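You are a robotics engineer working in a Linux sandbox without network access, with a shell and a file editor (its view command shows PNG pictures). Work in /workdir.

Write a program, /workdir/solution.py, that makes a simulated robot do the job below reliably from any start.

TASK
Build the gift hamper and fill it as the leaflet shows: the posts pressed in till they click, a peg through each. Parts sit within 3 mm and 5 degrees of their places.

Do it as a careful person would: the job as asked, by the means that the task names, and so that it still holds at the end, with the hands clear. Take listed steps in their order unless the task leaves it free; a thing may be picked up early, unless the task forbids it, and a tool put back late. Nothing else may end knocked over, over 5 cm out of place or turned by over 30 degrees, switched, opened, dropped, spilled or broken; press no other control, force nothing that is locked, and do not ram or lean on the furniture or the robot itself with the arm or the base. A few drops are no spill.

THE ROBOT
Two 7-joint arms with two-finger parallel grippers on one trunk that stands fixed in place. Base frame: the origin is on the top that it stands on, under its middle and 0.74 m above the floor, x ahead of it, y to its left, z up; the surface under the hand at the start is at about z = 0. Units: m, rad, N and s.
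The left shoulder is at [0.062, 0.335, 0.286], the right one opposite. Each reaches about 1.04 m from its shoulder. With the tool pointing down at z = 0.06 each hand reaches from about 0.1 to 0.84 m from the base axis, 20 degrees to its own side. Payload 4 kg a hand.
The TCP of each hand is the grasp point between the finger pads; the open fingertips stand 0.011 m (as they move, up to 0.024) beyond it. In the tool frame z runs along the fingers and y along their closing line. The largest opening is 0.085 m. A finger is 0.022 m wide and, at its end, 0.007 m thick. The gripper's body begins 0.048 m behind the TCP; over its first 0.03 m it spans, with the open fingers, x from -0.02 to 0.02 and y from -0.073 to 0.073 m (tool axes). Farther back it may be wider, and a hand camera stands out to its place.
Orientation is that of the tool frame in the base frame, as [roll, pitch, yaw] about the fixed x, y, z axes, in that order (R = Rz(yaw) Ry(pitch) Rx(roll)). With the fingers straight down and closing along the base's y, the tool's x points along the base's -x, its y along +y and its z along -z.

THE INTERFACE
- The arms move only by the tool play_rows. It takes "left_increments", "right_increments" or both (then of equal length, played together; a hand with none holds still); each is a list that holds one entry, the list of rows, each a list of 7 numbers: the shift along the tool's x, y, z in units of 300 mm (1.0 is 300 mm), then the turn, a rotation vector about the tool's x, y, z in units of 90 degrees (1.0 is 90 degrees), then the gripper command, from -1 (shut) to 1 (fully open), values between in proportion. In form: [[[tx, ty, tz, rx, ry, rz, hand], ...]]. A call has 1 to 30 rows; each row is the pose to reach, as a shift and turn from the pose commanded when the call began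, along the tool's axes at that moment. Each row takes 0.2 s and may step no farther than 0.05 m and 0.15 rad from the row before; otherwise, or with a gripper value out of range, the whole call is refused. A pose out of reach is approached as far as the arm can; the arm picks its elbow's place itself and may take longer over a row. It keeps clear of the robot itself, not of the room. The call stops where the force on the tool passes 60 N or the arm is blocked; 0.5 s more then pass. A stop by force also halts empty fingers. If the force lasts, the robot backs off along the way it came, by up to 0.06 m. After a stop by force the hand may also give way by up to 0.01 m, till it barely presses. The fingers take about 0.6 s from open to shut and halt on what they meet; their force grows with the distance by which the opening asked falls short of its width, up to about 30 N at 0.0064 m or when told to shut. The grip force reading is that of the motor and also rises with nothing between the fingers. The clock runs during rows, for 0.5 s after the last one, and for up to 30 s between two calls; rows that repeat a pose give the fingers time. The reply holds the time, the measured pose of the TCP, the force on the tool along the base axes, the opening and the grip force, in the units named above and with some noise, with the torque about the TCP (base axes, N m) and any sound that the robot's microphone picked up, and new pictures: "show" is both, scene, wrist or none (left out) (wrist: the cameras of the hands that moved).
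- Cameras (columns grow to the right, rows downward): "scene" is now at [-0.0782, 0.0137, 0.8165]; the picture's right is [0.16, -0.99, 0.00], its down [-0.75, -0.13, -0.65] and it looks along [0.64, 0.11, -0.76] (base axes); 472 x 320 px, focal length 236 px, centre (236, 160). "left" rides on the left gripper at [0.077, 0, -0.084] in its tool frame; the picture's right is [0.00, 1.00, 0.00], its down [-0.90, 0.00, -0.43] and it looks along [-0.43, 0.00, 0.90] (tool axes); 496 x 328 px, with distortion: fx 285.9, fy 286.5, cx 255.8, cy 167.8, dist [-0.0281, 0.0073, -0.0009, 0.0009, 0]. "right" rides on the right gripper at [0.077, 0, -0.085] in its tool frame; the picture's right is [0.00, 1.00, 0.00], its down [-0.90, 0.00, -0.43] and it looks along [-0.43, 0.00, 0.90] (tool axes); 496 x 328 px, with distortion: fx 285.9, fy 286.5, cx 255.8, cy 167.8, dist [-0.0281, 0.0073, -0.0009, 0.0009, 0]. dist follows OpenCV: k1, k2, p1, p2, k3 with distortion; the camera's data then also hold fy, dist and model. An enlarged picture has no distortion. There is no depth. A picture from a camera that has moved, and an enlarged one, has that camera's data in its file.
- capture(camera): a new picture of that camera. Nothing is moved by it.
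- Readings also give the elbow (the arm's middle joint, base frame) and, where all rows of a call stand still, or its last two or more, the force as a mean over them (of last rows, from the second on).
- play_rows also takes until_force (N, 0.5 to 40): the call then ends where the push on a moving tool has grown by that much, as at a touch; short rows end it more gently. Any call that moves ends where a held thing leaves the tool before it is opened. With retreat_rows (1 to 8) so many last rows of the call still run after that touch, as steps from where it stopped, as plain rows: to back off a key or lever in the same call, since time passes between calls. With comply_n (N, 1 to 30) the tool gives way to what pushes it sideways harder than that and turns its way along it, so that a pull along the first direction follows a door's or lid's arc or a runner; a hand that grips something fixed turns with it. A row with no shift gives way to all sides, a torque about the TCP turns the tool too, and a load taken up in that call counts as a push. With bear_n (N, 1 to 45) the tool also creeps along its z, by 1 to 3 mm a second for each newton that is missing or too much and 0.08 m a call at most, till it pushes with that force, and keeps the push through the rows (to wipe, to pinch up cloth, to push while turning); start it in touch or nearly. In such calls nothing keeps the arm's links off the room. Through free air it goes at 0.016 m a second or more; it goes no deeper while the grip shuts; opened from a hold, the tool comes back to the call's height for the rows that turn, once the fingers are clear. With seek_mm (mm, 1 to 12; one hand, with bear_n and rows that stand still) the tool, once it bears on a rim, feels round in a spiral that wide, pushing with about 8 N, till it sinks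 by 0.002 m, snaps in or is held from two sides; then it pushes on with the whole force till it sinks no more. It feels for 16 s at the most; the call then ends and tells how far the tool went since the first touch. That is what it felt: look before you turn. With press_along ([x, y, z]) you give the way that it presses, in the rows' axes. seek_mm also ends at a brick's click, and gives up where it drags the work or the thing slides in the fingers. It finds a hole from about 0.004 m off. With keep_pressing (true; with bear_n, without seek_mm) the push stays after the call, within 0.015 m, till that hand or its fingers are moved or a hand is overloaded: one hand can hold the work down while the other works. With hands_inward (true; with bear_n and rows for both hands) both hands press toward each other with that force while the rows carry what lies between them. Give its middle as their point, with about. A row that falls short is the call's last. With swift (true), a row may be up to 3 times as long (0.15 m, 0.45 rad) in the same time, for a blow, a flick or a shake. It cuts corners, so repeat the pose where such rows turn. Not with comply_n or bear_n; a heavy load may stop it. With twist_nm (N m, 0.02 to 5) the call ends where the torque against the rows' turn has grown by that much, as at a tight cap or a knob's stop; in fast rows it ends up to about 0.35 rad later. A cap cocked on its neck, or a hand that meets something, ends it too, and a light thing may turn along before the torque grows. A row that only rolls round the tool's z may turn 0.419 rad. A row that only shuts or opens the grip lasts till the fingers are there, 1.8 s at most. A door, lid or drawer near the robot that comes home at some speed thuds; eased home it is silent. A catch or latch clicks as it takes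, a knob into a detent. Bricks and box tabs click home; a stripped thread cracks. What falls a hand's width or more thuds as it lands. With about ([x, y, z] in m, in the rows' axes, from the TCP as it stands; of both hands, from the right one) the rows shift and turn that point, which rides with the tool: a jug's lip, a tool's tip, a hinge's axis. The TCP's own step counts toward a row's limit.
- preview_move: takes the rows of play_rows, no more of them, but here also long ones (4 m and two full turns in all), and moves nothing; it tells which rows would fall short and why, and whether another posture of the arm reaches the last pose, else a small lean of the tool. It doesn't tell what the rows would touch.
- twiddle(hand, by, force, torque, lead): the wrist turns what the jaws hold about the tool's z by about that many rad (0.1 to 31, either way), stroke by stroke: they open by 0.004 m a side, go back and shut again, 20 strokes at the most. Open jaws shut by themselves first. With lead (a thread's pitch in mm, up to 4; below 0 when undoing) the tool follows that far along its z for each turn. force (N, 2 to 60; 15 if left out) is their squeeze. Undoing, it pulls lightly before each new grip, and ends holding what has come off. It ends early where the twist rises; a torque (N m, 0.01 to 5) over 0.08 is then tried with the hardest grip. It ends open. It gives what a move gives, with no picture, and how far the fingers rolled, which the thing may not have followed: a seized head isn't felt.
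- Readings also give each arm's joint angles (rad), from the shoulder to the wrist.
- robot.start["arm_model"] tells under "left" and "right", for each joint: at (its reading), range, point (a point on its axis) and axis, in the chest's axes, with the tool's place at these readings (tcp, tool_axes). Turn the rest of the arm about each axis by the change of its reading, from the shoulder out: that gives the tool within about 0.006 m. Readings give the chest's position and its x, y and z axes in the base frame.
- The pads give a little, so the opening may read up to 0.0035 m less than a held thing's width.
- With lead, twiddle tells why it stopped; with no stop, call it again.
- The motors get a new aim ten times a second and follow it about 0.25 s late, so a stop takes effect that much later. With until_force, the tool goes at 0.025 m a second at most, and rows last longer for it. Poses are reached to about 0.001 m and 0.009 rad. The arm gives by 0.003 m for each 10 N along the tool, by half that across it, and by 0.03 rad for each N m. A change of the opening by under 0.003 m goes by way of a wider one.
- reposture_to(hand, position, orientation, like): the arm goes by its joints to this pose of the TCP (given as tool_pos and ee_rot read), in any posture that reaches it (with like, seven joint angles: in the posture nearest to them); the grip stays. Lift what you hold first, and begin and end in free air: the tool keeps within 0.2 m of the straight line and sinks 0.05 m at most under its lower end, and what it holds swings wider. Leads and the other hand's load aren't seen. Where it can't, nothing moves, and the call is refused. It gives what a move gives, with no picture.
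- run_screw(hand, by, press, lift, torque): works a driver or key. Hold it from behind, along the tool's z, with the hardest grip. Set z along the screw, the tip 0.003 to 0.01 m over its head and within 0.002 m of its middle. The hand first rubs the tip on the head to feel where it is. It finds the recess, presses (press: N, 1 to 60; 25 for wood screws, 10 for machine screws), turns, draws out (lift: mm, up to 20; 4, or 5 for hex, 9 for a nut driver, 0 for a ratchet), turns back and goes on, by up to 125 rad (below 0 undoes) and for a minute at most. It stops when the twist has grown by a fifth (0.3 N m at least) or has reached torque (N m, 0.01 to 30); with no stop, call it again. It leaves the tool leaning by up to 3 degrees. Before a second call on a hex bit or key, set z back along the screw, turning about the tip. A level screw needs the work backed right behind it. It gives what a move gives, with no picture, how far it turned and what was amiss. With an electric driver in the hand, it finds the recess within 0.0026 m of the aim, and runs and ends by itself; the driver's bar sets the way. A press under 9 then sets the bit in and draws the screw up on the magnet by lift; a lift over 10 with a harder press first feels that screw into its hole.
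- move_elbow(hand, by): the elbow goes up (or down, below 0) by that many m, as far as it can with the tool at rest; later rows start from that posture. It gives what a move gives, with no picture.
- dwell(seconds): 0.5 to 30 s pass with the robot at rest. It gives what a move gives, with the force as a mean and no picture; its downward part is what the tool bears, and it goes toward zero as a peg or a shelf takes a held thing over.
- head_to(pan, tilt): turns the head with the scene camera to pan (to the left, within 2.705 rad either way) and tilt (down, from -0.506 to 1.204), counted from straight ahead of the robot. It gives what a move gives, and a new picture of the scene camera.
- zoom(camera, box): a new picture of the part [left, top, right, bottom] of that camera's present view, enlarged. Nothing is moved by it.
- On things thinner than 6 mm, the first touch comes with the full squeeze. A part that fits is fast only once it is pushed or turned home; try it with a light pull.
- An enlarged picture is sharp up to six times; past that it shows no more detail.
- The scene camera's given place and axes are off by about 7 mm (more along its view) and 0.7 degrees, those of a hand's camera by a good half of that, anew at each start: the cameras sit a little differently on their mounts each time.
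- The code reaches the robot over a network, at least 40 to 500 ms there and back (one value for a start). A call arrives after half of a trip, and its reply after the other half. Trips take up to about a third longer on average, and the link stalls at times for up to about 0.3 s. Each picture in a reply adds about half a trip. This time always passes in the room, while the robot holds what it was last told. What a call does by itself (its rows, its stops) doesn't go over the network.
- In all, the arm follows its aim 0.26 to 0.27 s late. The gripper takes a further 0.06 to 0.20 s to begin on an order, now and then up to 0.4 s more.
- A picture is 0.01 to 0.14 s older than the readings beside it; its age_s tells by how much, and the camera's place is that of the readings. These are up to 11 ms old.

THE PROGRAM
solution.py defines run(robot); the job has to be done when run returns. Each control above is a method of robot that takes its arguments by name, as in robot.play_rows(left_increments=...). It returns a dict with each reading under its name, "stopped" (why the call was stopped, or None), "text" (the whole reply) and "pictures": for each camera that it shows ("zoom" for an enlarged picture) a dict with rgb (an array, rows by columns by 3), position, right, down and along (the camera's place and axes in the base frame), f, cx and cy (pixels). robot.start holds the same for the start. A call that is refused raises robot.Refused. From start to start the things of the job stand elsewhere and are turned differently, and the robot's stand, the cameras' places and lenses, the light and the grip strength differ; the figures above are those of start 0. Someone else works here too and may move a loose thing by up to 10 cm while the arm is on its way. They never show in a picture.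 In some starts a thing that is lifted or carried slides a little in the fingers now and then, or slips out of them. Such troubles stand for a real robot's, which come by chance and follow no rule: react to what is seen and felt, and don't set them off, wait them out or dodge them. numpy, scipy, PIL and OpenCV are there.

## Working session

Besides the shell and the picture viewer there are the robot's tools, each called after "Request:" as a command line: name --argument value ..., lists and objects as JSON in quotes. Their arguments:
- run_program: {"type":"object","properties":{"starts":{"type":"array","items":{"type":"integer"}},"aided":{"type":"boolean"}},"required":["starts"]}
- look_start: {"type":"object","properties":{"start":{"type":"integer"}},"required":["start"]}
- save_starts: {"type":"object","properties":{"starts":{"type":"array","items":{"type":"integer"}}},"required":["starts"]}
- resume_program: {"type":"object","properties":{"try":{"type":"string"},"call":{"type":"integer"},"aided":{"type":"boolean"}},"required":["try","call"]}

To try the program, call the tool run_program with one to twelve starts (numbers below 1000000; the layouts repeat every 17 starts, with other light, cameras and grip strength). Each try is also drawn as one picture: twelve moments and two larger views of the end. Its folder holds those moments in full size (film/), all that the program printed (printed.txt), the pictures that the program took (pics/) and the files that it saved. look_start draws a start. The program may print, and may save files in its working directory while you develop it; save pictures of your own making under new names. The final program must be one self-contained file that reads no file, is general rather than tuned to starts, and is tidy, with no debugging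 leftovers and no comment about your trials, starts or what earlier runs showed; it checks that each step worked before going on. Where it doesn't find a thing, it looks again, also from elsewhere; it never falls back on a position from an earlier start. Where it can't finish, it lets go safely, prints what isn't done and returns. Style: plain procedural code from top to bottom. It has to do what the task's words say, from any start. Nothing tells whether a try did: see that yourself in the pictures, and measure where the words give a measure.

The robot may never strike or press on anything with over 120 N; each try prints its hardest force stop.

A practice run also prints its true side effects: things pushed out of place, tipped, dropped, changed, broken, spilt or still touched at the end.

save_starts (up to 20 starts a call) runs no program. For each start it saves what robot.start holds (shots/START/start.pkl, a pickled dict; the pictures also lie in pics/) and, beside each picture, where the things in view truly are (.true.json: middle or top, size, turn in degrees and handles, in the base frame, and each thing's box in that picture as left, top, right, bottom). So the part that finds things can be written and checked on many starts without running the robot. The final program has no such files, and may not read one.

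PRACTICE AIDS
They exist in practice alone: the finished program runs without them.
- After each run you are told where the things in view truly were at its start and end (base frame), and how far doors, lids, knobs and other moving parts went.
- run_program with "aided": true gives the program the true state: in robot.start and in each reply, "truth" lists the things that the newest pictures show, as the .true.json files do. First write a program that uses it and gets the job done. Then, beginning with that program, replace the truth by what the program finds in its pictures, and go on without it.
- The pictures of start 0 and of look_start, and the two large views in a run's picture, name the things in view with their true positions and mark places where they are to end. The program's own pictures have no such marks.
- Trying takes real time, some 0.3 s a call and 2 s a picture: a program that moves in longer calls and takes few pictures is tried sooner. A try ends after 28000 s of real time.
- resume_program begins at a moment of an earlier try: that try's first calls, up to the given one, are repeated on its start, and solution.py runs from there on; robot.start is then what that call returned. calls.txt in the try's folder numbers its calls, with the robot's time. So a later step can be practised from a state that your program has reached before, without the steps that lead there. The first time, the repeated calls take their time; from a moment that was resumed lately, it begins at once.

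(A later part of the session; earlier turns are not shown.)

```bash
cd /workdir; cat src/70_sight*
```

```text
# ---------------------------------------------------------------- keeping track of the parts

LARGE = ("plinth", "deep tray", "shallow tray", "lid", "rack", "rail", "post", "red bar", "green bar", "blue bar")
SMALL = ("dark jar", "pale jar", "peg")
OUTSIDE = ("plinth", "deep tray", "shallow tray", "lid", "post", "rail")  # what shows of the hamper
LOOKOUTS = ([("right", pointing_down((0.58, y, 0.34), 0, 0.38)) for y in (0.0, -0.28)]
            + [("left", pointing_down((0.58, y, 0.34), 0, 0.38)) for y in (0.52, 0.26)],
            [("right", pointing_down((0.6, y, 0.25), 0, 0.25)) for y in (-0.38, -0.14)]
            + [("left", pointing_down((0.6, y, 0.25), 0, 0.25)) for y in (0.6, 0.38, 0.12)])
VANTAGES = ((0.45, 0), (0.15, 1.3), (0.15, -1.3), (0.85, 0), (0.1, 0), (0.5, -1.1), (0.5, 1.1), (0.85, 0.9), (0.85, -0.9),
            (1.1, 0), (-0.15, 0), (-0.15, -1.3), (-0.15, 1.3), (-0.4, 0), (-0.4, 0.9), (-0.4, -0.9))  # lean and spin


def look_from(robot, hand, place, *things):
    travel(robot, hand, place)
    set_opening(robot, hand, FULL_OPENING)
    return look(robot, hand, *things)


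def first_survey(robot):
    """Looks the table over, finds the parts, and finds how the cameras sit on the hands."""
    find_stands(as_view("scene", robot.start["pictures"]["scene"]))
    views = []
    for hand, place in LOOKOUTS[0][2], LOOKOUTS[0][0]:
        repose(robot, hand, place)
    for hand, place in LOOKOUTS[0]:
        follow(robot, hand, line(tool(hand), place) + [place])
        views.append(look(robot, hand))
    for view in views[::2]:
        read_mat(view)
        seat_camera(view)
    detect(views, LARGE)
    STATE["working"] = "left"
    close = [look_from(robot, hand, place) for _, plinth in scenery(kind="plinth")
             for hand in HANDS for place in vantages(hand, plinth[:3, 3], 0.27)[:4]]
    found = [part for part in STATE["parts"] if part["pose"] is not None and part["kind"] in LARGE]
    for part, place in zip(found, fit_mounts([(part["kind"], part["pose"]) for part in found], views + close)):
        part["pose"] = place
    detect(views, SMALL)
    detect_dividers(views)
    map_bare_table(views)


def map_bare_table(views):
    """Notes where the table shows only its mat or things that are known."""
    layers = [np.maximum(share(view, "mat"), 1 - unexplained({**view, "blockers": []}, scenery())) for view in views]
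    plans, frames = zip(*(plan_view(view, layer, 0, BENCH.mean(0), 0, 0.65) for view, layer in zip(views, layers)))
    STATE["bare"] = np.max(plans, 0) > 0.4, frames[0]


def survey(robot, lookouts):
    """Looks the table over again: forgets what is no longer there, and seeks what is missing."""
    views = [look_from(robot, hand, place) for hand, place in lookouts]
    for part in STATE["parts"]:
        if part["pose"] is not None and not part["built"] and part["kind"] != "stand":
            kind, place, others = part["kind"], part["pose"], scenery(part)
            if not lies_flat(kind, place):
                lose(part, place)
            elif any(visible(kind, place, view, others) > 0.5 for view in views):
                place, merit = judge(kind, place, views, others)
                part["pose"] = place if merit > 0.15 else None
    if built():
        find_hamper(views)
    detect(views, LARGE)
    detect(views, SMALL)
    detect_dividers(views)
    for part in STATE["parts"] if built() else ():
        if part["pose"] is None:
            hunt(robot, part, views)
    map_bare_table(views)


def vantages(hand, point, distance):
    """The poses from which the hand sees the point from above and from round about, with its wrist at ease."""
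    way = point - STATE[hand]["points"][1]
    found = []
    for lean, spin in VANTAGES:
        turn = pointing_down((0, 0, 0), np.arctan2(way[1], way[0]), lean) @ flat(0, 0, 0, spin)
        camera = turn @ STATE[hand]["mount"]
        place = moved(turn, point - distance * camera[:3, 2] - camera[:3, 3])
        angles = reachable(hand, place)
        if (angles is not None and abs(angles[4]) < 0.7 and angles[5] > 0.33
                and clearance(place, tool_boxes(FULL_OPENING), scenery()) > 0.025):
            found.append(place)
    return found


def look_round(robot, point, distance, count, *things):
    """Pictures of the point from several sides; those that show the hamper are made to agree on it."""
    options = [(hand, vantages(hand, point, distance + more)[:count])
               for more in (0, 0.05) for hand in (STATE["working"], other_hand(STATE["working"]))]
    hand, places = max(options, key=lambda option: len(option[1]))
    views = [look_from(robot, hand, place, *things) for place in places]
    if len(views) < 2:
        raise Setback("no arm can look there")
    for number, view in enumerate(view for view in views if visible("hamper", hamper(), view, scenery(*built())) > 0.6):
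        place, support = fit_hamper([view], 0.002)
        if support > 0.5 and number:
            view["tool"] = hamper() @ inverse(place) @ view["tool"]
        elif support > 0.5:
            put_hamper(place)
    return views


def hunt(robot, part, views):
    """Seeks a part that may lie anyhow: where the survey's pictures hint at it, and where it was lost."""
    kind, least = part["kind"], 0.1
    hints = [] if part["lost at"] is None else [part["lost at"]]
    guess, merit = locate(kind, views, BENCH, scenery(), hints)
    spots = [middle_of(kind, guess)] * bool(merit > 0.04)
    for lost_at in [middle_of(kind, hint) * (1, 1, 0.5) for hint in hints]:
        spots += [lost_at] * all(norm((spot - lost_at)[:2]) > 0.06 for spot in spots)
    for spot in spots:
        close = look_round(robot, spot, 0.27, 4)
        for hint in hints:
            place, support = fit(kind, hint, close, (0.002, 0.002, 0.002, 0.02, 0.02, 0.02), scenery(part))
            if support > 0.72 and colour_match(kind, place, close[0], scenery(part)) > 0.5:
                part["pose"] = settle(kind, place, close)
                return
        place, merit = locate(kind, close, spot[:2] + [[-0.12], [0.12]], scenery(part), hints + [guess])
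        place, support = fit(kind, place, close, (0.001, 0.001, 0.001, 0.015, 0.015, 0.015), scenery(part))
        if merit > least and support > 0.4:
            part["pose"], least = settle(kind, place, close), merit
        if least > 0.25:
            break


def seen_well(kind, place, support, view, others):
    return support > 0.55 or support > 0.35 and colour_match(kind, place, view, others) > 0.4


def sight(robot, hand, part, spread):
    """Measures a loose part anew; it counts as missing if it is not there."""
    kind, place, others = part["kind"], part["pose"], scenery(part)
    view = look(robot, hand, (kind, place))
    free = 0 if lies_flat(kind, place) else np.array((0, 0, 0.001, 0.015, 0.015, 0))
    place, support = fit(kind, place, [view], np.add(level(spread, 10 * spread), free), others)
    plain = lies_flat(kind, part["pose"]) and SHAPES[kind]["colour"] in ("bamboo", "rosewood")
    if not seen_well(kind, place, support, view, others) or plain and support < 0.6:
        if part["doubted"] or support > 0.35 or not lies_flat(kind, part["pose"]):
            lose(part, part["pose"])
        part.update(pose=None, doubted=True)
        raise Setback(f"the {kind} is not where it was")
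    part["pose"] = place


def fit_simply(kind, place, view, spreads, others, frame=None):
    """The fit with the narrowest of the spreads, unless a wider one explains the picture clearly better."""
    best = None, -1, False
    for spread in spreads:
        found, support = fit(kind, place, [view], spread, others, frame)
        if support > best[1] + 0.07:
            best = found, support, spread is not spreads[0]
    return best


def sight_load(robot, hand):
    """Measures how the part lies in the fingers; returns the picture, with the part masked."""
    view, kind = look(robot, hand), STATE[hand]["held"]["kind"]
    bare = {**view, "blockers": view["blockers"][:1]}
    downward = np.arctan2(*-view["tool"][2, [0, 2]])
    pads = view["tool"] @ pose((0, 0, tip_length(reading(hand, "opening")) - 0.007), (0, downward, 0))
    swing_of = 0.5 if "divider" in kind else 15  # a divider is seen on edge, which hides its swing
    spreads = [(0.0007, 0.0004, 0.0005, 0.004, 0.005, 0.004)] + [
        (0.0014, 0.0004, slide, 0.008, swing_of * slide, 0.006) for slide in (0.002, 0.006)]
    place, support, slid = fit_simply(kind, view["tool"] @ STATE[hand]["settled"], bare, spreads, scenery(), pads)
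    if not seen_well(kind, place, support, bare, []):
        raise Setback(f"the {kind} does not lie in the fingers as it should")
    STATE[hand]["in hand"] = inverse(view["tool"]) @ place
    if slid:
        STATE[hand]["settled"] = STATE[hand]["in hand"]
    view["blockers"] = blockers(hand, view["tool"])
    view["clear"] = cv2.erode(unexplained(view, []), np.ones((7, 7)))
    return view


def built(*kinds):
    return [part for part in STATE["parts"] if part["built"] and (part["kind"] in kinds or not kinds)]


def hamper():
    return built("plinth")[0]["pose"]


def put_hamper(place):
    for part in built():
        part["pose"] = place @ part["play"] @ part["seat"]


def seat_of(job):
    """Where the step's part belongs, as the part that it goes into lies."""
    return hamper() @ built(job["mate"])[0]["play"] @ job["seat"]


def add_to_hamper(part, job, views):
    """Notes the part as built in, measures how the trays and the lid lie within their play, and draws the hamper anew."""
    part.update(built=True, seat=job["seat"], play=built(job["mate"])[0]["play"])
    stack = built("plinth", "deep tray", "shallow tray", "lid")
    places = [fit(piece["kind"], piece["pose"], views, level(0.0007, 0.005), scenery(piece))[0] for piece in stack]
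    for piece, place in zip(stack, places):
        play = inverse(places[0]) @ place @ inverse(piece["seat"])
        piece["play"] = flat(*play[:2, 3], 0, yaw_of(play))
    put_hamper(places[0])
    draw_hamper()


def draw_hamper():
    pieces = [(piece["kind"], piece["play"] @ piece["seat"]) for piece in built(*OUTSIDE)]
    model = {key: np.concatenate([apply(at, SHAPES[kind][key]) for kind, at in pieces])
             for key in ("points", "skin", "corners")}
    model.update({key: np.concatenate([SHAPES[kind][key] @ at[:3, :3].T for kind, at in pieces])
                  for key in ("tangents", "outward")})
    SHAPES["hamper"] = {**model, "pieces": pieces}


def level_hamper():
    return flat(*hamper()[:2, 3], 0, yaw_of(hamper()))


def find_hamper(views):
    """Seeks the hamper round its last place, if it is no longer there."""
    view = max(views, key=lambda view: visible("hamper", hamper(), view) - apart(view["tool"], hamper())[0])
    others = scenery(*built(*OUTSIDE))
    place, support = fit("hamper", level_hamper(), [view], level(0.004, 0.03), others)
    if support < 0.6:
        shifts = np.linspace(-0.1, 0.1, 9)
        starts = [moved(level_hamper(), (x, y, 0)) @ flat(0, 0, 0, yaw)
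                  for x in shifts for y in shifts for yaw in (-0.25, 0, 0.25)]
        fits = [fit("hamper", start, [view], level(0.01, 0.09)) for start in starts if visible("hamper", start, view) > 0.6]
        place, support = max(fits + [(place, support)], key=lambda result: result[1])
    if support > 0.45:
        put_hamper(place)


def fit_hamper(views, spread):
    return fit("hamper", level_hamper(), views, (spread, spread, 0.0005, 0.002, 0.002, 6 * spread), scenery(*built(*OUTSIDE)))


def sight_hamper(views, spread, least=0.55):
    """Measures the hamper anew as a whole."""
    place, support = fit_hamper(views, spread)
    if support < least:
        raise Setback("the hamper is not where it was")
    put_hamper(place)


def overview(robot, hand, target):
    """A picture of the whole hamper; if the arm allows, from over this pose of the hand, or little turned from it."""
    turns = [hamper() @ flat(0, 0, 0, turn) @ inverse(hamper()) for turn in (0, 0.5, -0.5, 1, -1, 1.57, -1.57, 3.14)]
    places = (lifted(hand, turn @ target @ pose((0.025, 0, 0)), max(target[2, 3] + 0.1, 0.2)) for turn in turns)
    for place in itertools.chain(places, vantages(hand, apply(hamper(), 0.06 * UP), 0.3)):
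        if (visible("hamper", hamper(), {**STATE[hand]["whole view"], "tool": place}) > 0.92
                and reachable(hand, place) is not None and clearance(place, tool_boxes(FULL_OPENING), scenery()) > 0.01):
            return look_from(robot, hand, place, ("hamper", hamper()), ("hamper", raised(hamper(), 0.06)))
    return look_round(robot, hamper()[:3, 3], 0.3, 2)[0]


def sight_seat(views, job):
    """Where the step's part has to go, by the very parts that it goes into."""
    mates = built(job["mate"])
    if job["kind"] == "peg":
        mates = [min(mates, key=lambda mate: apart(mate["seat"], job["seat"])[0])]
    spread = (0.0007, 0.0007, 0.0004, 0.001, 0.001, 0.005)
    places = [fit(mate["kind"], mate["pose"], views, spread, scenery(mate))[0] for mate in mates]
    if job["kind"] == "rail":
        first, second = (apply(place, POST_TOP) for place in places)
        way = (second - first) * np.sign((second - first) @ hamper()[:3, 0])
        return flat(*(first + second)[:2] / 2, seat_of(job)[2, 3], np.arctan2(way[1], way[0]))
    return places[0] @ inverse(mates[0]["seat"]) @ job["seat"]


def offsets_of(part, job):
    """How far the part's corners are from their places, along the hamper's axes.
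    A part that looks alike when turned is turned to suit."""
    seat, bounds = seat_of(job), SHAPES[part["kind"]]["corners"]
    turned = [part["pose"] @ turn for turn in turns_of(part["kind"])]
    part["pose"] = min(turned, key=lambda place: apart(place, seat)[1])
    return (apply(part["pose"], bounds) - apply(seat, bounds)) @ hamper()[:3, :3]


def miss_of(part, job):
    """How far the part's middle is from its place, or its corners stand above theirs.
    A tray or the lid is only down when it is in its place, so its height counts for more."""
    offsets = offsets_of(part, job)
    return max(norm(offsets.mean(0)[:2]) * (0.55 if nests(job) else 1), offsets[:, 2].max())


def fit_seated(kind, seat, views, others):
    """The part's pose and support: in its seat, unless some pose near that explains the pictures clearly better."""
    place, support = fit(kind, seat, views, (0.0015, 0.0015, 0.0003, 0.002, 0.002, 0.015), others)
    for first, wide in itertools.product(range(len(views)), (0.002, 0.005)):
        spread = (wide, wide, 0.004, 0.035, 0.035, 10 * wide)
        amiss, backing = fit(kind, raised(seat, 0.002), views[first:] + views[:first], spread, others)
        if backing > support + 0.1:
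            place, support = amiss, backing
    return place, support


def sight_seated(robot, part, job):
    """Measures, from several sides, a part that was let go in its seat; returns the pictures."""
    kind = part["kind"]
    views = look_round(robot, middle_of(kind, seat_of(job)), 0.24, 3, ("hamper", hamper()), (kind, part["pose"]))
    sight_hamper(views, 0.001, 0.4)
    place, support = fit_seated(kind, seat_of(job), views, scenery(part))
    if not seen_well(kind, place, support, views[0], scenery(part)):
        lose(part, part["pose"])
        raise Setback(f"the {kind} is not seen in its place")
    part["pose"] = place
    return views
```

```bash
cd /workdir; export OMP_NUM_THREADS=1 OPENBLAS_NUM_THREADS=1; cat dev/show.py | head -50; ls runs/022_start205/film; sed -n 1,166p src/30_shapes.py
```

```text
# usage: show.py run out k fit[:viewindex] ...
exec(open('/workdir/dev/off.py').read())
run,k=sys.argv[1],float(sys.argv[2]);D=LOG(run);STATE.update(D['state'])
ims=[]
for a in sys.argv[3:]:
    if a[0]=='v':
        v=D['views'][int(a[1:])];ims.append(cv2.resize(v['image'][...,::-1],None,fx=k,fy=k,interpolation=cv2.INTER_CUBIC));continue
    n,_,j=a.partition(':');j=int(j or 0);f=D['fits'][int(n)]
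    v={**D['views'][f['views'][j]],'blockers':f['blockers'][j]};v['image']=v['image'].astype(np.float32)
    if f['shape'] is not None: SHAPES['hamper']=f['shape']
    ims.append(overlay(v,[(f['kind'],f['pose'])],k,f['others']))
c=2 if len(ims)>1 and k>1 else min(3,len(ims))
while len(ims)%c: ims.append(ims[0]*0)
ims=[cv2.resize(i,ims[0].shape[1::-1]) for i in ims]
cv2.imwrite('/workdir/pics/a.png',np.vstack([np.hstack(ims[i:i+c]) for i in range(0,len(ims),c)]))
00_0s.png
01_70s.png
02_117s.png
03_172s.png
04_249s.png
05_350s.png
06_434s.png
07_597s.png
08_819s.png
09_1037s.png
10_1248s.png
11_1437s.png
# ---------------------------------------------------------------- the parts' shapes

ROUNDING = 0.15  # the edges are eased, so that they show a little inside the drawing


def block(length, width, bottom, top, x=0.0, y=0.0):
    return [(x - length / 2, y - width / 2, bottom), (x + length / 2, y + width / 2, top)]


def corners(low, high):
    return np.array(list(itertools.product(*zip(low, high))))


def carve(blocks, cuts):
    """The boxes that fill the blocks less the cuts, and their outer edges as (from, to, outward)."""
    blocks, cuts = np.array(blocks, float).reshape(-1, 2, 3), np.array(cuts, float).reshape(-1, 2, 3)
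    planes = [np.unique(np.r_[blocks[..., a].ravel(), cuts[..., a].ravel()]) for a in range(3)]
    middles = np.stack(np.meshgrid(*[(p[1:] + p[:-1]) / 2 for p in planes], indexing="ij"), -1)[..., None, :]
    full = [((middles > b[:, 0]) & (middles < b[:, 1])).all(-1).any(-1) for b in (blocks, cuts)]
    full = full[0] & ~full[1]
    edges = []
    for a, b, c in ((0, 1, 2), (1, 2, 0), (2, 0, 1)):
        cells = np.pad(full.transpose(a, b, c), 1)
        for j, k in itertools.product(range(len(planes[b])), range(len(planes[c]))):
            round_edge = cells[:, j:j + 2, k:k + 2].reshape(-1, 4)
            corner = np.where(round_edge.sum(1) == 1, round_edge.argmax(1), -1)
            for which, run_of in itertools.groupby(range(len(corner)), corner.__getitem__):
                if which >= 0:
                    run_of, edge = list(run_of), np.zeros((3, 3))
                    edge[:2, a] = planes[a][run_of[0] - 1], planes[a][run_of[-1]]
                    edge[:, b] = planes[b][j], planes[b][j], 1 - 2 * (which // 2)
                    edge[:, c] = planes[c][k], planes[c][k], 1 - 2 * (which % 2)
                    edges.append(edge)
    boxes = []
    for cell in np.argwhere(full):
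        if full[tuple(cell)]:
            end = cell + 1
            for a in range(3):
                while end[a] < full.shape[a] and full[tuple(map(slice, cell, end + np.eye(3, dtype=int)[a]))].all():
                    end[a] += 1
            full[tuple(map(slice, cell, end))] = False
            boxes.append([[planes[a][i[a]] for a in range(3)] for i in (cell, end)])
    return boxes, edges


def outline(corners, height):
    """The edges of a level polygon round the part's middle."""
    corners = np.c_[corners, np.full(len(corners), height)]
    return [np.array([a, b, np.r_[(a + b)[:2] / norm((a + b)[:2]), 1]])
            for a, b in zip(corners, np.roll(corners, -1, 0))]


def ring(radius, height):
    angles = np.linspace(0, 2 * np.pi, 48, endpoint=False)
    return outline(radius * np.c_[np.cos(angles), np.sin(angles)], height)


def disc(radius, bottom, top):
    """Boxes that nearly fill a cylinder."""
    return [block(2 * radius * np.cos(a), 2 * radius * np.sin(a), bottom, top) for a in (0.3, 0.62, 0.95, 1.27)]


def shape(colour, blocks=(), cuts=(), fill=(), lines=(), face=None, spacing=2.0):
    """A part as it lies on the table: points along its edges, and boxes that fill it."""
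    boxes, edges = carve(blocks, cuts) if blocks else ([], [])
    points, tangents, outward = [], [], []
    for a, b, out in edges + list(lines):
        count = max(1, int((norm(b - a) - 1) / spacing))
        for part in (np.arange(count) + 1) / (count + 1):
            points.append(a + part * (b - a) - ROUNDING * out)
            tangents.append((b - a) / norm(b - a))
            outward.append(out)
    boxes = np.array(list(boxes) + list(fill)) * MM
    inside = np.random.default_rng(0).uniform(boxes[:, 0].min(0), boxes[:, 1].max(0), (4000, 1, 3))
    inside = inside[((inside > boxes[:, 0]) & (inside < boxes[:, 1])).all(2).any(1), 0]
    return {"colour": colour, "colours": {colour}, "inside": inside[:150], "skin": inside[:150], "boxes": boxes,
            "points": np.array(points) * MM, "tangents": np.array(tangents), "outward": np.array(outward),
            "corners": corners(boxes[:, 0].min(0), boxes[:, 1].max(0)),
            "face": boxes[:, 1, 2].max() if face is None else face * MM}


def tray(height, grooves):
    return shape("bamboo", [block(160, 124, 5, height), block(147, 111, 0, 5)],
                 [block(148, 112, 9, height)] + [block(a, b, 9, height, x) for a, b, x in grooves], spacing=3)


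def tea_bar(colour):
    """A box with a white label, of which the middle part is the same either way round."""
    return shape(colour, [block(104, 43, 0, 24)], lines=[np.array([(-20, y, 24.15), (20, y, 24.15), UP]) for y in (-14, 14)])


def lid():
    """A board with a foot, a knob and a printed border."""
    border = [outline(np.multiply(((-1, -1), (1, -1), (1, 1), (-1, 1)), (72 + side, 53.4 + side)), 11.65)
              for side in (-0.4, 0.7)]
    return shape("bamboo", [block(160, 124, 5, 11.5), block(147, 111, 0, 5)], fill=disc(9, 11.5, 28.5),
                 lines=sum(border, []), face=11.5, spacing=3)


def jar(colour, honey):
    model = shape(colour, fill=disc(23.6, 3.5, 27) + disc(19.6, 0, 41.7), face=42,
                  lines=ring(20, 42) + ring(20.1, 33) + ring(24, 3.5))
    return {**model, "colours": {colour, honey}, "skin": model["skin"] * (0.75, 0.75, 0) + 0.042 * UP}


def peg():
    """A square bar with tapered tips."""
    half, tip = 4.65, 2.8
    eighth = (((0, half, half), (19.6, half, half), (0, 1, 1)), ((19.6, half, half), (25, tip, tip), (0.3, 1, 1)),
              ((25, 0, tip), (25, tip, tip), (1, 0, 1)), ((25, tip, 0), (25, tip, tip), (1, 1, 0)))
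    return shape("bamboo", fill=[block(39, 9, 0, 9), block(50, 5.4, 1.8, 7.2)], spacing=0.7,
                 lines=[np.multiply(edge, signs) + np.outer((4.5, 4.5, 0), UP)
                        for edge in eighth for signs in itertools.product((-1, 1), repeat=3)])


def finger_pads():
    """The sharp edges of the open fingers' pads, in the tool's frame."""
    lines = (((10.8, 49.5, -25), (10.8, 49.5, 5)), ((10.8, 44.37, -25), (10.8, 44.37, 5)),
             ((10.8, 44.7, -26.2), (10.8, 49.2, -26.2)), ((-11.2, 42.85, -20), (-11.2, 42.85, 6)),
             ((-7, 42.85, 11.3), (7, 42.85, 11.3)))
    return shape("charcoal", fill=[block(20, 20, -90, -80)], spacing=1,
                 lines=[np.array([a, b, (0, 0, 0)]) * (1, side, 1) for a, b in lines for side in (-1, 1)])


def leaflet_stand():
    """A board that leans back from its foot, on a base plate."""
    foot, top, back = ([(x, y, z) for y in (-213, 213)] for x, z in ((0, 3), (150, 262), (195, 3)))
    lines = [foot, top, back, *zip(foot, top), *zip(foot, back)]
    steps = [[(0.57 * z - 10, -225, z), (160, 225, z + 38)] for z in range(0, 266, 38)]
    return shape("white", fill=steps + [block(215, 450, 0, 4, 97)], spacing=8,
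                 lines=[np.array([a, b, (0, 0, 0)]) for a, b in lines])


POST_X = 88  # the mortises, from the plinth's middle
POST_TOP = np.array([93, 0, 6]) * MM
SLOTS = (-39, -13, 13, 39)  # the rack's slots, from its middle
SHAPES = {
    "pads": finger_pads(),
    "stand": leaflet_stand(),
    "rack": shape("charcoal", [block(140, 104, 0, 14)], [block(140, 5, 5, 14, 0, y) for y in SLOTS], spacing=4),
    "plinth": shape("rosewood", [block(210, 140, 0, 16)],
                    [block(148.4, 112.4, 11, 16)] + [block(12.6, 22.6, 4, 16, x) for x in (-POST_X, POST_X)],
                    spacing=3),
    "deep tray": tray(59, [(154, 5, 0), (5, 118, 0)]),
    "shallow tray": tray(41, [(5, 118, -25.3), (5, 118, 25.3)]),
    "long divider": shape("rosewood", [block(153, 4, 0, 30)], [block(5, 4, 15, 30)]),
    "short divider": shape("rosewood", [block(117, 4, 0, 30)], [block(5, 4, 0, 15)]),
    "plain divider": shape("bamboo", [block(117, 4, 0, 25)]),
    "dark jar": jar("red", "brown"),
    "pale jar": jar("yellow", "yellow"),
    "red bar": tea_bar("red"),
    "green bar": tea_bar("green"),
    "blue bar": tea_bar("blue"),
    "lid": lid(),
    "post": shape("rosewood", [block(186, 22, 0, 12), block(140, 34, 0, 12, -11)], [block(10.4, 10, 0, 12, 78.2)]),
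    "rail": shape("rosewood", [block(220, 34, 0, 14)], [block(13.2, 23.2, 0, 14, x) for x in (-POST_X, POST_X)]),
    "peg": peg(),
}


def middle_of(kind, place=np.eye(4)):
    return apply(place, SHAPES[kind]["corners"].mean(0))


def turned_over(kind):
    return about(middle_of(kind), (np.pi, 0, 0))
```

```bash
cd /workdir; export OMP_NUM_THREADS=1 OPENBLAS_NUM_THREADS=1; python3 dev/show.py 022_start205 1.5 v85 v157 fit36 fit44; python3 - <<'E'
import cv2,numpy as np
ims=[cv2.imread('/workdir/runs/022_start205/film/'+n) for n in ['04_249s.png','05_350s.png','06_434s.png','07_597s.png']]
print(ims[0].shape)
cv2.imwrite('/workdir/pics/b.png',np.vstack([np.hstack(ims[:2]),np.hstack(ims[2:])]))
E
```

```text
(400, 640, 3)Traceback (most recent call last):
  File "/workdir/dev/show.py", line 8, in <module>
    n,_,j=a.partition(':');j=int(j or 0);f=D['fits'][int(n)]
                                                     ~~~^^^
ValueError: invalid literal for int() with base 10: 'fit36'
```

View /workdir/pics/a.png

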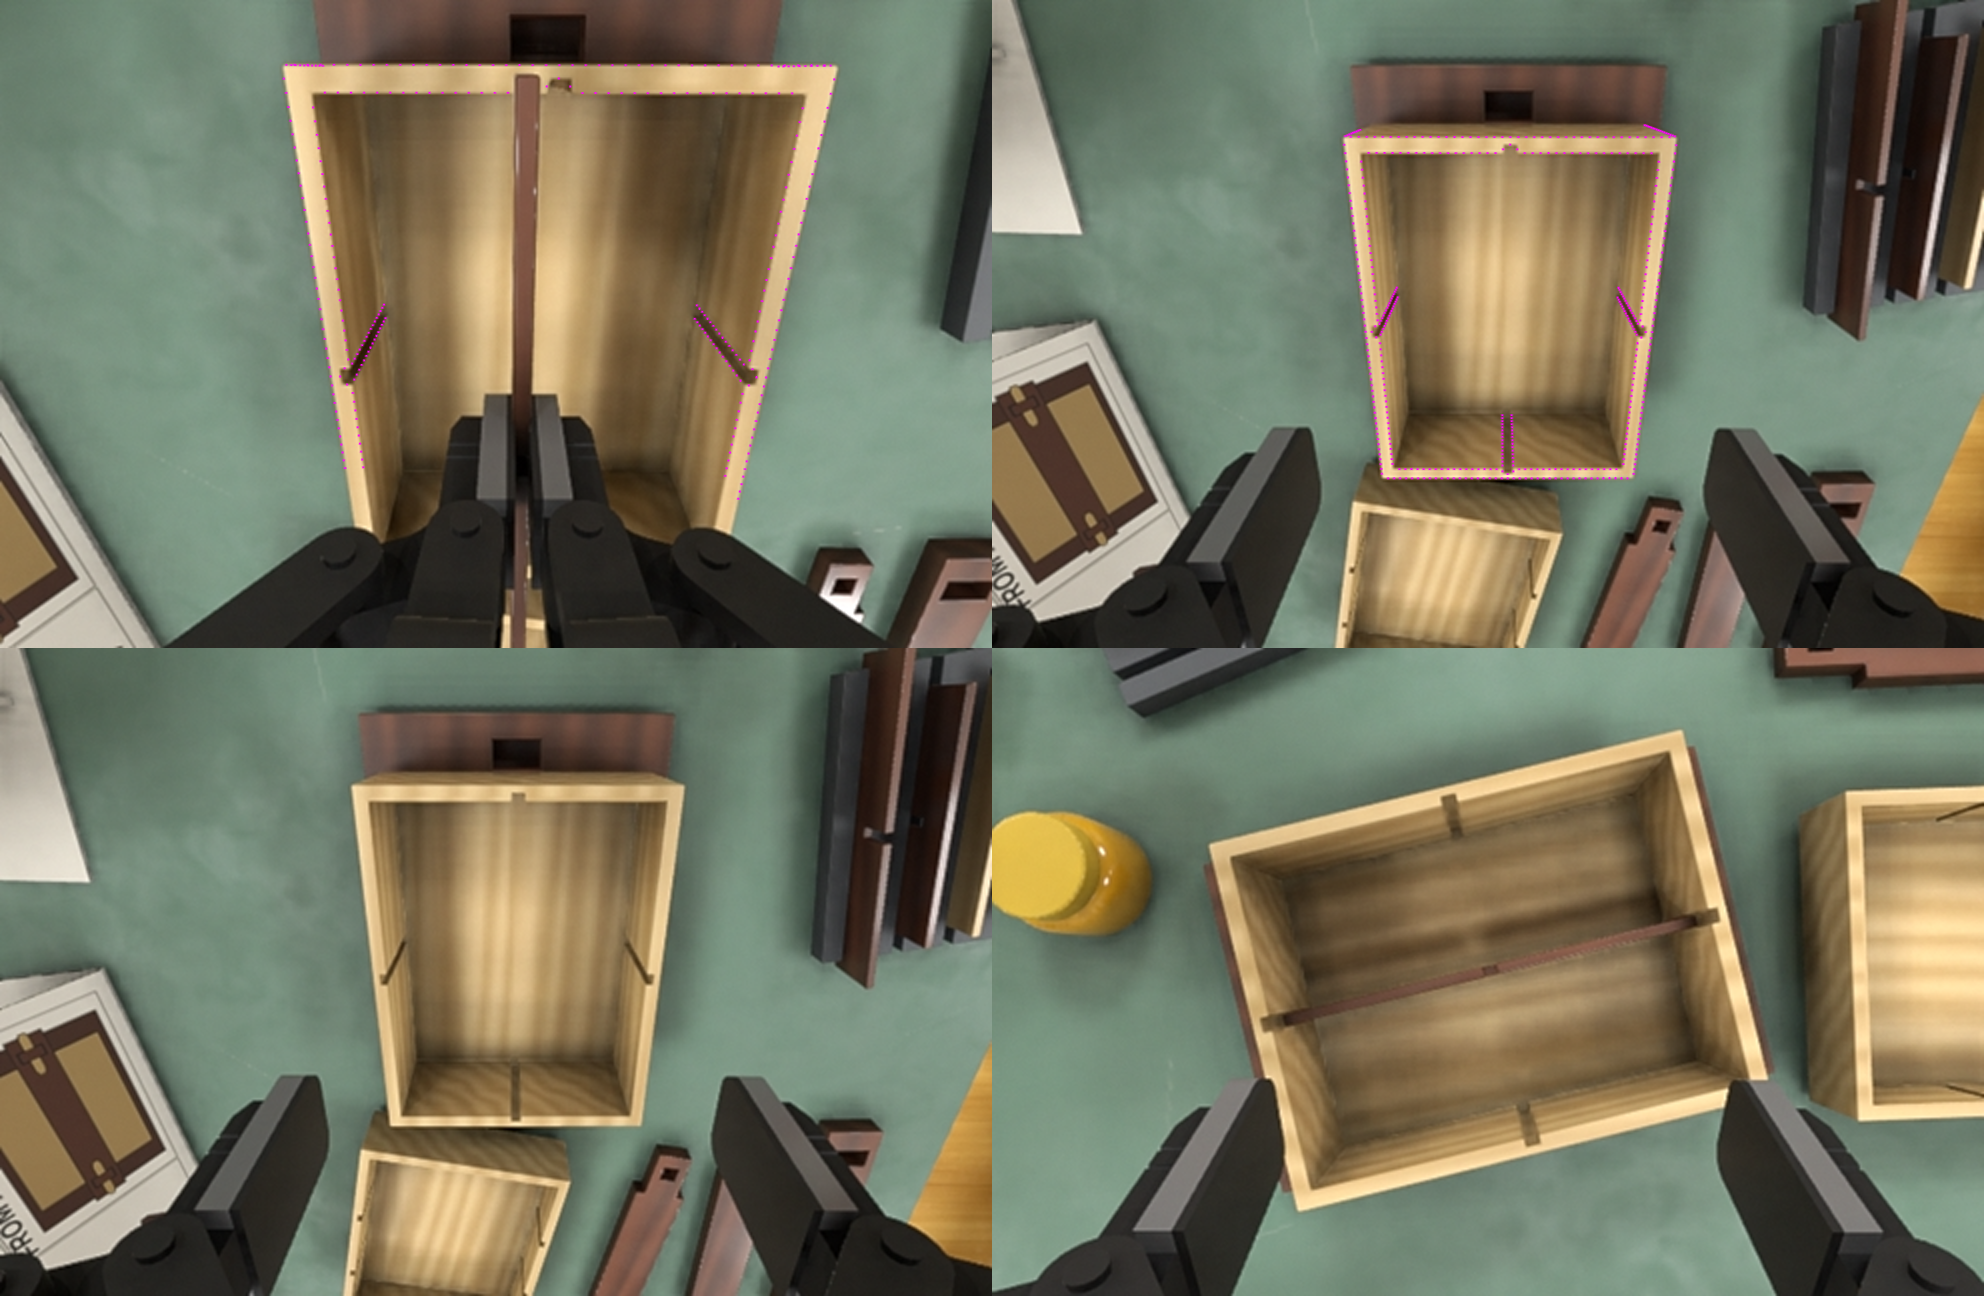

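View /workdir/pics/b.png

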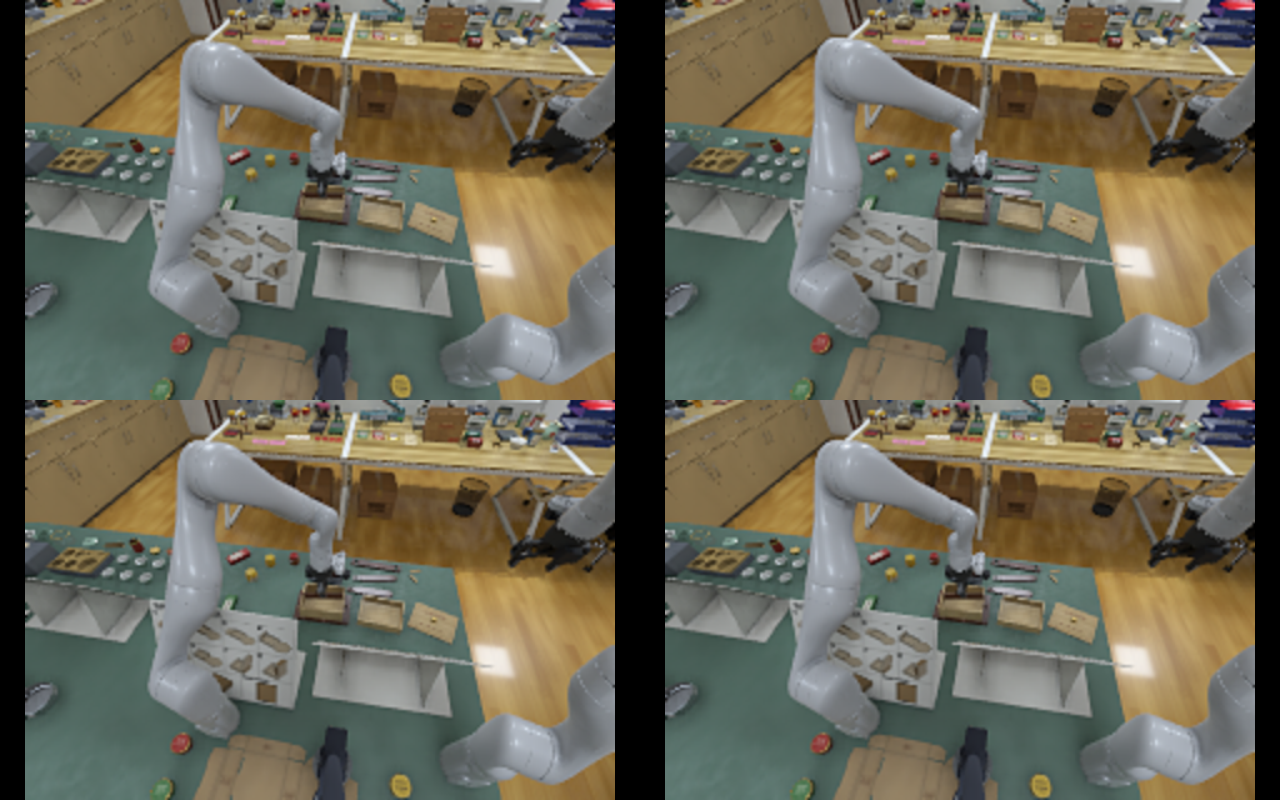

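```bash
cd /workdir; export OMP_NUM_THREADS=1 OPENBLAS_NUM_THREADS=1; python3 dev/show.py 022_start205 1.5 v85 v157 v409 v424
```

```text
(no output)
```

View /workdir/pics/a.png

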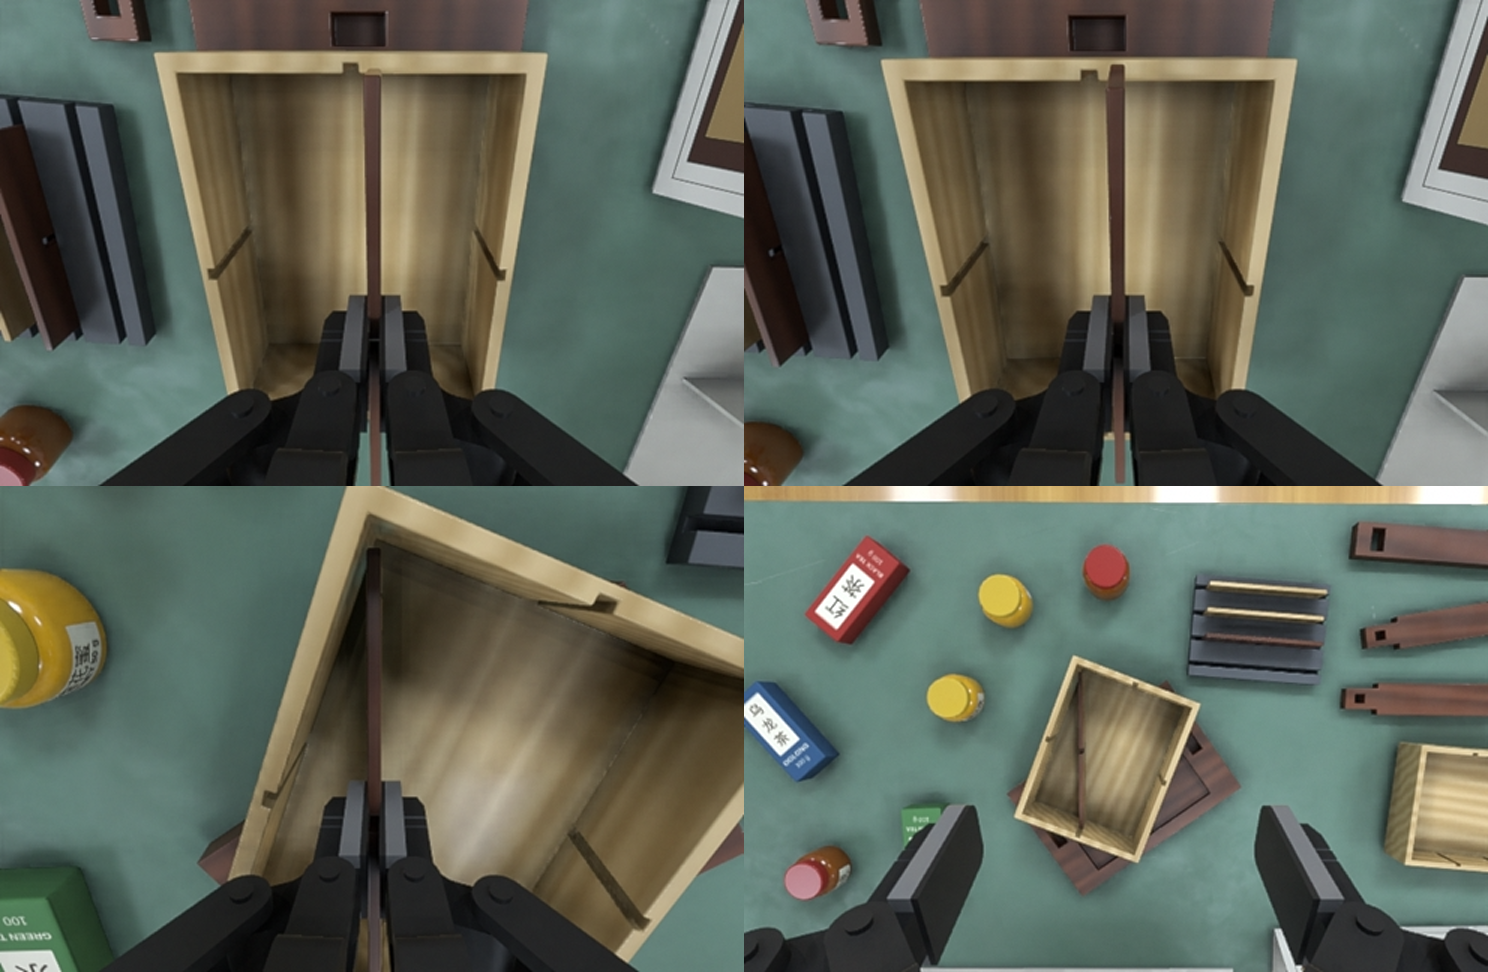

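```bash
cd /workdir; cat src/10_geometry.py src/20_arm.py
```

```text
"""Builds the gift hamper of the leaflet and fills it.

Every part is found in the wrist cameras' pictures by fitting the edges of its shape, is gripped,
measured again in the hand, set into its place by sight and feel, and checked there.
Poses are 4 x 4 matrices in the base frame, in metres; the parts' drawings are in millimetres.
"""
import itertools

import cv2
import numpy as np
from scipy.optimize import linear_sum_assignment
from scipy.spatial.transform import Rotation

MM = 0.001
HANDS = ("left", "right")
UP = np.array([0.0, 0.0, 1.0])
STATE = {}  # the robot's last reply, the arms' and cameras' models, and what is known of the parts


class Setback(Exception):
    """A step did not work; it may be tried again."""


# ---------------------------------------------------------------- poses

def pose(position=(0, 0, 0), turn=(0, 0, 0)):
    """The pose with this position and rotation vector."""
    matrix = np.eye(4)
    matrix[:3, :3] = cv2.Rodrigues(np.array(turn, float))[0]
    matrix[:3, 3] = position
    return matrix


def flat(x, y, z=0.0, yaw=0.0):
    return pose((x, y, z), (0, 0, yaw))


def inverse(matrix):
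    return np.linalg.inv(matrix)


def apply(matrix, points):
    return np.asarray(points) @ matrix[:3, :3].T + matrix[:3, 3]


def turn_of(matrix):
    return Rotation.from_matrix(matrix[:3, :3]).as_rotvec()


def yaw_of(matrix):
    return np.arctan2(matrix[1, 0], matrix[0, 0])


def moved(matrix, shift):
    """The same pose, shifted along the base's axes."""
    return pose(shift) @ matrix


def raised(matrix, height):
    return moved(matrix, height * UP)


def apart(first, second):
    """The distance and the angle between two poses."""
    return norm(first[:3, 3] - second[:3, 3]), norm(turn_of(inverse(first) @ second))


def differ(first, second, distance, angle):
    return bool(np.any(np.array(apart(first, second)) > (distance, angle)))


def between(start, end, part):
    """The pose this part of the way from the start to the end."""
    return moved(start @ pose(turn=part * turn_of(inverse(start) @ end)), part * (end - start)[:3, 3])


def norm(vector, axis=None):
    return np.linalg.norm(vector, axis=axis)


def unit(vector):
    return vector / norm(vector)


def about(point, turn):
    """The turn about this point."""
    return pose(point, turn) @ pose(-np.asarray(point))


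def pointing_down(position, yaw=0.0, lean=0.0):
    """A tool pose with the camera on the side that yaw points to; lean swings the fingers that way."""
    return flat(*position, yaw) @ pose(turn=(0, -lean, 0)) @ np.diag([1.0, -1.0, -1.0, 1.0])


# ---------------------------------------------------------------- the arms' kinematics

WRIST = 0.3095  # from the wrist's bending joint to the TCP
REACH = 0.728  # from the shoulder to that joint, with the elbow still a little bent


def read_arms(start):
    chest = np.array(start["chest position"])
    for hand in HANDS:
        model = start["arm_model"][hand]
        axes = np.array(model["axis"])
        tcp = pose(chest + model["tcp"], Rotation.from_matrix(np.transpose(model["tool_axes"])).as_rotvec())
        STATE[hand] = {"at": np.array(model["at"]), "range": np.array(model["range"]), "tcp": tcp,
                       "points": chest + model["point"], "axes": axes / norm(axes, 1)[:, None],
                       "asked": 0.0853, "held": None, "mount": np.eye(4)}


def forward(hand, angles):
    """The tool's pose, and each joint's point and axis, at these joint angles."""
    arm = STATE[hand]
    turn, shift, points, axes = np.eye(3), np.zeros(3), [], []
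    for point, axis, change in zip(arm["points"], arm["axes"], angles - arm["at"]):
        points.append(turn @ point + shift)
        axes.append(turn @ axis)
        turn = turn @ cv2.Rodrigues(axis * change)[0]
        shift = points[-1] - turn @ point
    whole = np.eye(4)
    whole[:3, :3], whole[:3, 3] = turn, shift
    return whole @ arm["tcp"], np.array(points), np.array(axes)


def stretch(hand, target):
    """How far the wrist is from the shoulder when the tool is at the target."""
    return norm(apply(target, (0, 0, -WRIST)) - STATE[hand]["points"][1])


def posture(hand, target):
    """Joint angles with the elbow up that put the tool at the target, or None."""
    if not 0.3 < stretch(hand, target) < REACH:
        return None
    arm = STATE[hand]
    wrist = apply(target, (0, 0, -WRIST)) - arm["points"][1]
    angles = np.array([np.arctan2(wrist[1], wrist[0]) * arm["axes"][0][2], 0.7, 0.0, 1.3, 0.0, 1.1, 0.0])
    now, _, axes = forward(hand, angles)
    angles[6] = turn_of(target @ inverse(now)) @ axes[6]
    for _ in range(40):
        now, points, axes = forward(hand, angles)
        error = np.r_[target[:3, 3] - now[:3, 3], 0.3 * turn_of(target @ inverse(now))]
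        if norm(error) < 0.5 * MM:
            angles[6] = (angles[6] + np.pi) % (2 * np.pi) - np.pi
            inside = np.minimum(angles - arm["range"][:, 0], arm["range"][:, 1] - angles)
            return angles if inside.min() > 0.12 and abs(angles[6]) < 2.75 and angles[5] > 0.15 else None
        jacobian = np.vstack([np.cross(axes, now[:3, 3] - points).T, 0.3 * axes.T])
        jacobian[:, 2] = 0
        step = jacobian.T @ np.linalg.solve(jacobian @ jacobian.T + 2e-5 * np.eye(6), error)
        angles = angles + step * min(1.0, 0.4 / np.abs(step).max())
    return None


# ---------------------------------------------------------------- moving

FULL_OPENING = 0.0853


def reading(hand, name):
    return np.array(STATE["reply"][hand + "_" + name])


def take_reply(reply):
    STATE["reply"] = reply
    STATE["clicked"] = STATE.get("clicked") or any(sound in str(reply.get("heard")) for sound in ("snap", "click"))
    for hand in HANDS:
        turn = Rotation.from_euler("xyz", reading(hand, "ee_rot")).as_rotvec()
        STATE[hand]["tool"] = pose(reading(hand, "tool_pos"), turn)
    return reply


def tool(hand):
    return STATE[hand]["tool"]


def other_hand(hand):
    return HANDS[1 - HANDS.index(hand)]


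def load_pose(hand):
    return tool(hand) @ STATE[hand]["in hand"]


def holding_at(hand, place):
    """The tool's pose that has the held part at this pose."""
    return place @ inverse(STATE[hand]["in hand"])


def tip_length(opening):
    """How far the fingertips stand beyond the TCP."""
    return np.interp(opening, (0.0, 0.012, 0.0211, 0.032, 0.0425, 0.053, 0.0642, 0.075, 0.0853),
                     (23.9, 24.2, 24.1, 23.3, 22.1, 20.3, 18.0, 14.8, 10.8)) * MM


def play(robot, hand, poses, **options):
    """Plays these tool poses as rows; returns the last reply."""
    back = inverse(tool(hand))
    grip = 2 * STATE[hand]["asked"] / FULL_OPENING - 1
    rows = [[*map(float, (back @ p)[:3, 3] / 0.3), *map(float, turn_of(back @ p) / (np.pi / 2)), float(grip)]
            for p in poses]
    reply = take_reply(robot.play_rows(**{hand + "_increments": [rows]}, **options))
    for holder in HANDS:
        part, slipped = STATE[holder]["held"], holder == hand and "left the tool" in str(reply["stopped"])
        if part and (slipped or reading(holder, "opening") < 0.0015):
            STATE[holder]["held"] = None
            lose(part, load_pose(holder))
            set_opening(robot, holder, STATE[holder]["width"])
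            raise Setback(f"the {part['kind']} slipped out of the fingers")
    return reply


def lose(part, place):
    """Notes that the part may lie anyhow near this pose."""
    part.update({"pose": None, "lost at": place})


def line(start, end, step=0.03):
    """The rows of a straight move."""
    count = int(np.max(np.divide(apart(start, end), (step, 0.13)))) + 1
    return [between(start, end, part) for part in np.arange(1, count + 1) / count]


def follow(robot, hand, rows):
    """Plays any number of rows through free air."""
    for first in range(0, len(rows), 28):
        ahead = rows[first:first + 28]
        reply = play(robot, hand, (line(tool(hand), ahead[0], 0.045) + ahead[1:])[:30])
        if reply["stopped"]:
            raise Setback("a move was stopped: " + reply["stopped"])


def shift_to(robot, hand, target):
    follow(robot, hand, line(tool(hand), target, 0.015) + [target])


def raise_elbow(robot, hand):
    """The arm lets its elbow sink as it goes; the plans count on an elbow that is up."""
    if abs(reading(hand, "joint angles")[2]) > 0.45:
        take_reply(robot.move_elbow(hand=hand, by=0.1))


def repose(robot, hand, target):
    """Takes the arm to the target by its joints, into the posture with the elbow up."""
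    take_reply(robot.reposture_to(hand=hand, position=target[:3, 3].tolist(), like=posture(hand, target).tolist(),
                                  orientation=Rotation.from_matrix(target[:3, :3]).as_euler("xyz").tolist()))


def set_opening(robot, hand, opening):
    if opening != STATE[hand]["asked"]:
        STATE[hand]["asked"] = opening
        play(robot, hand, [tool(hand)])
```

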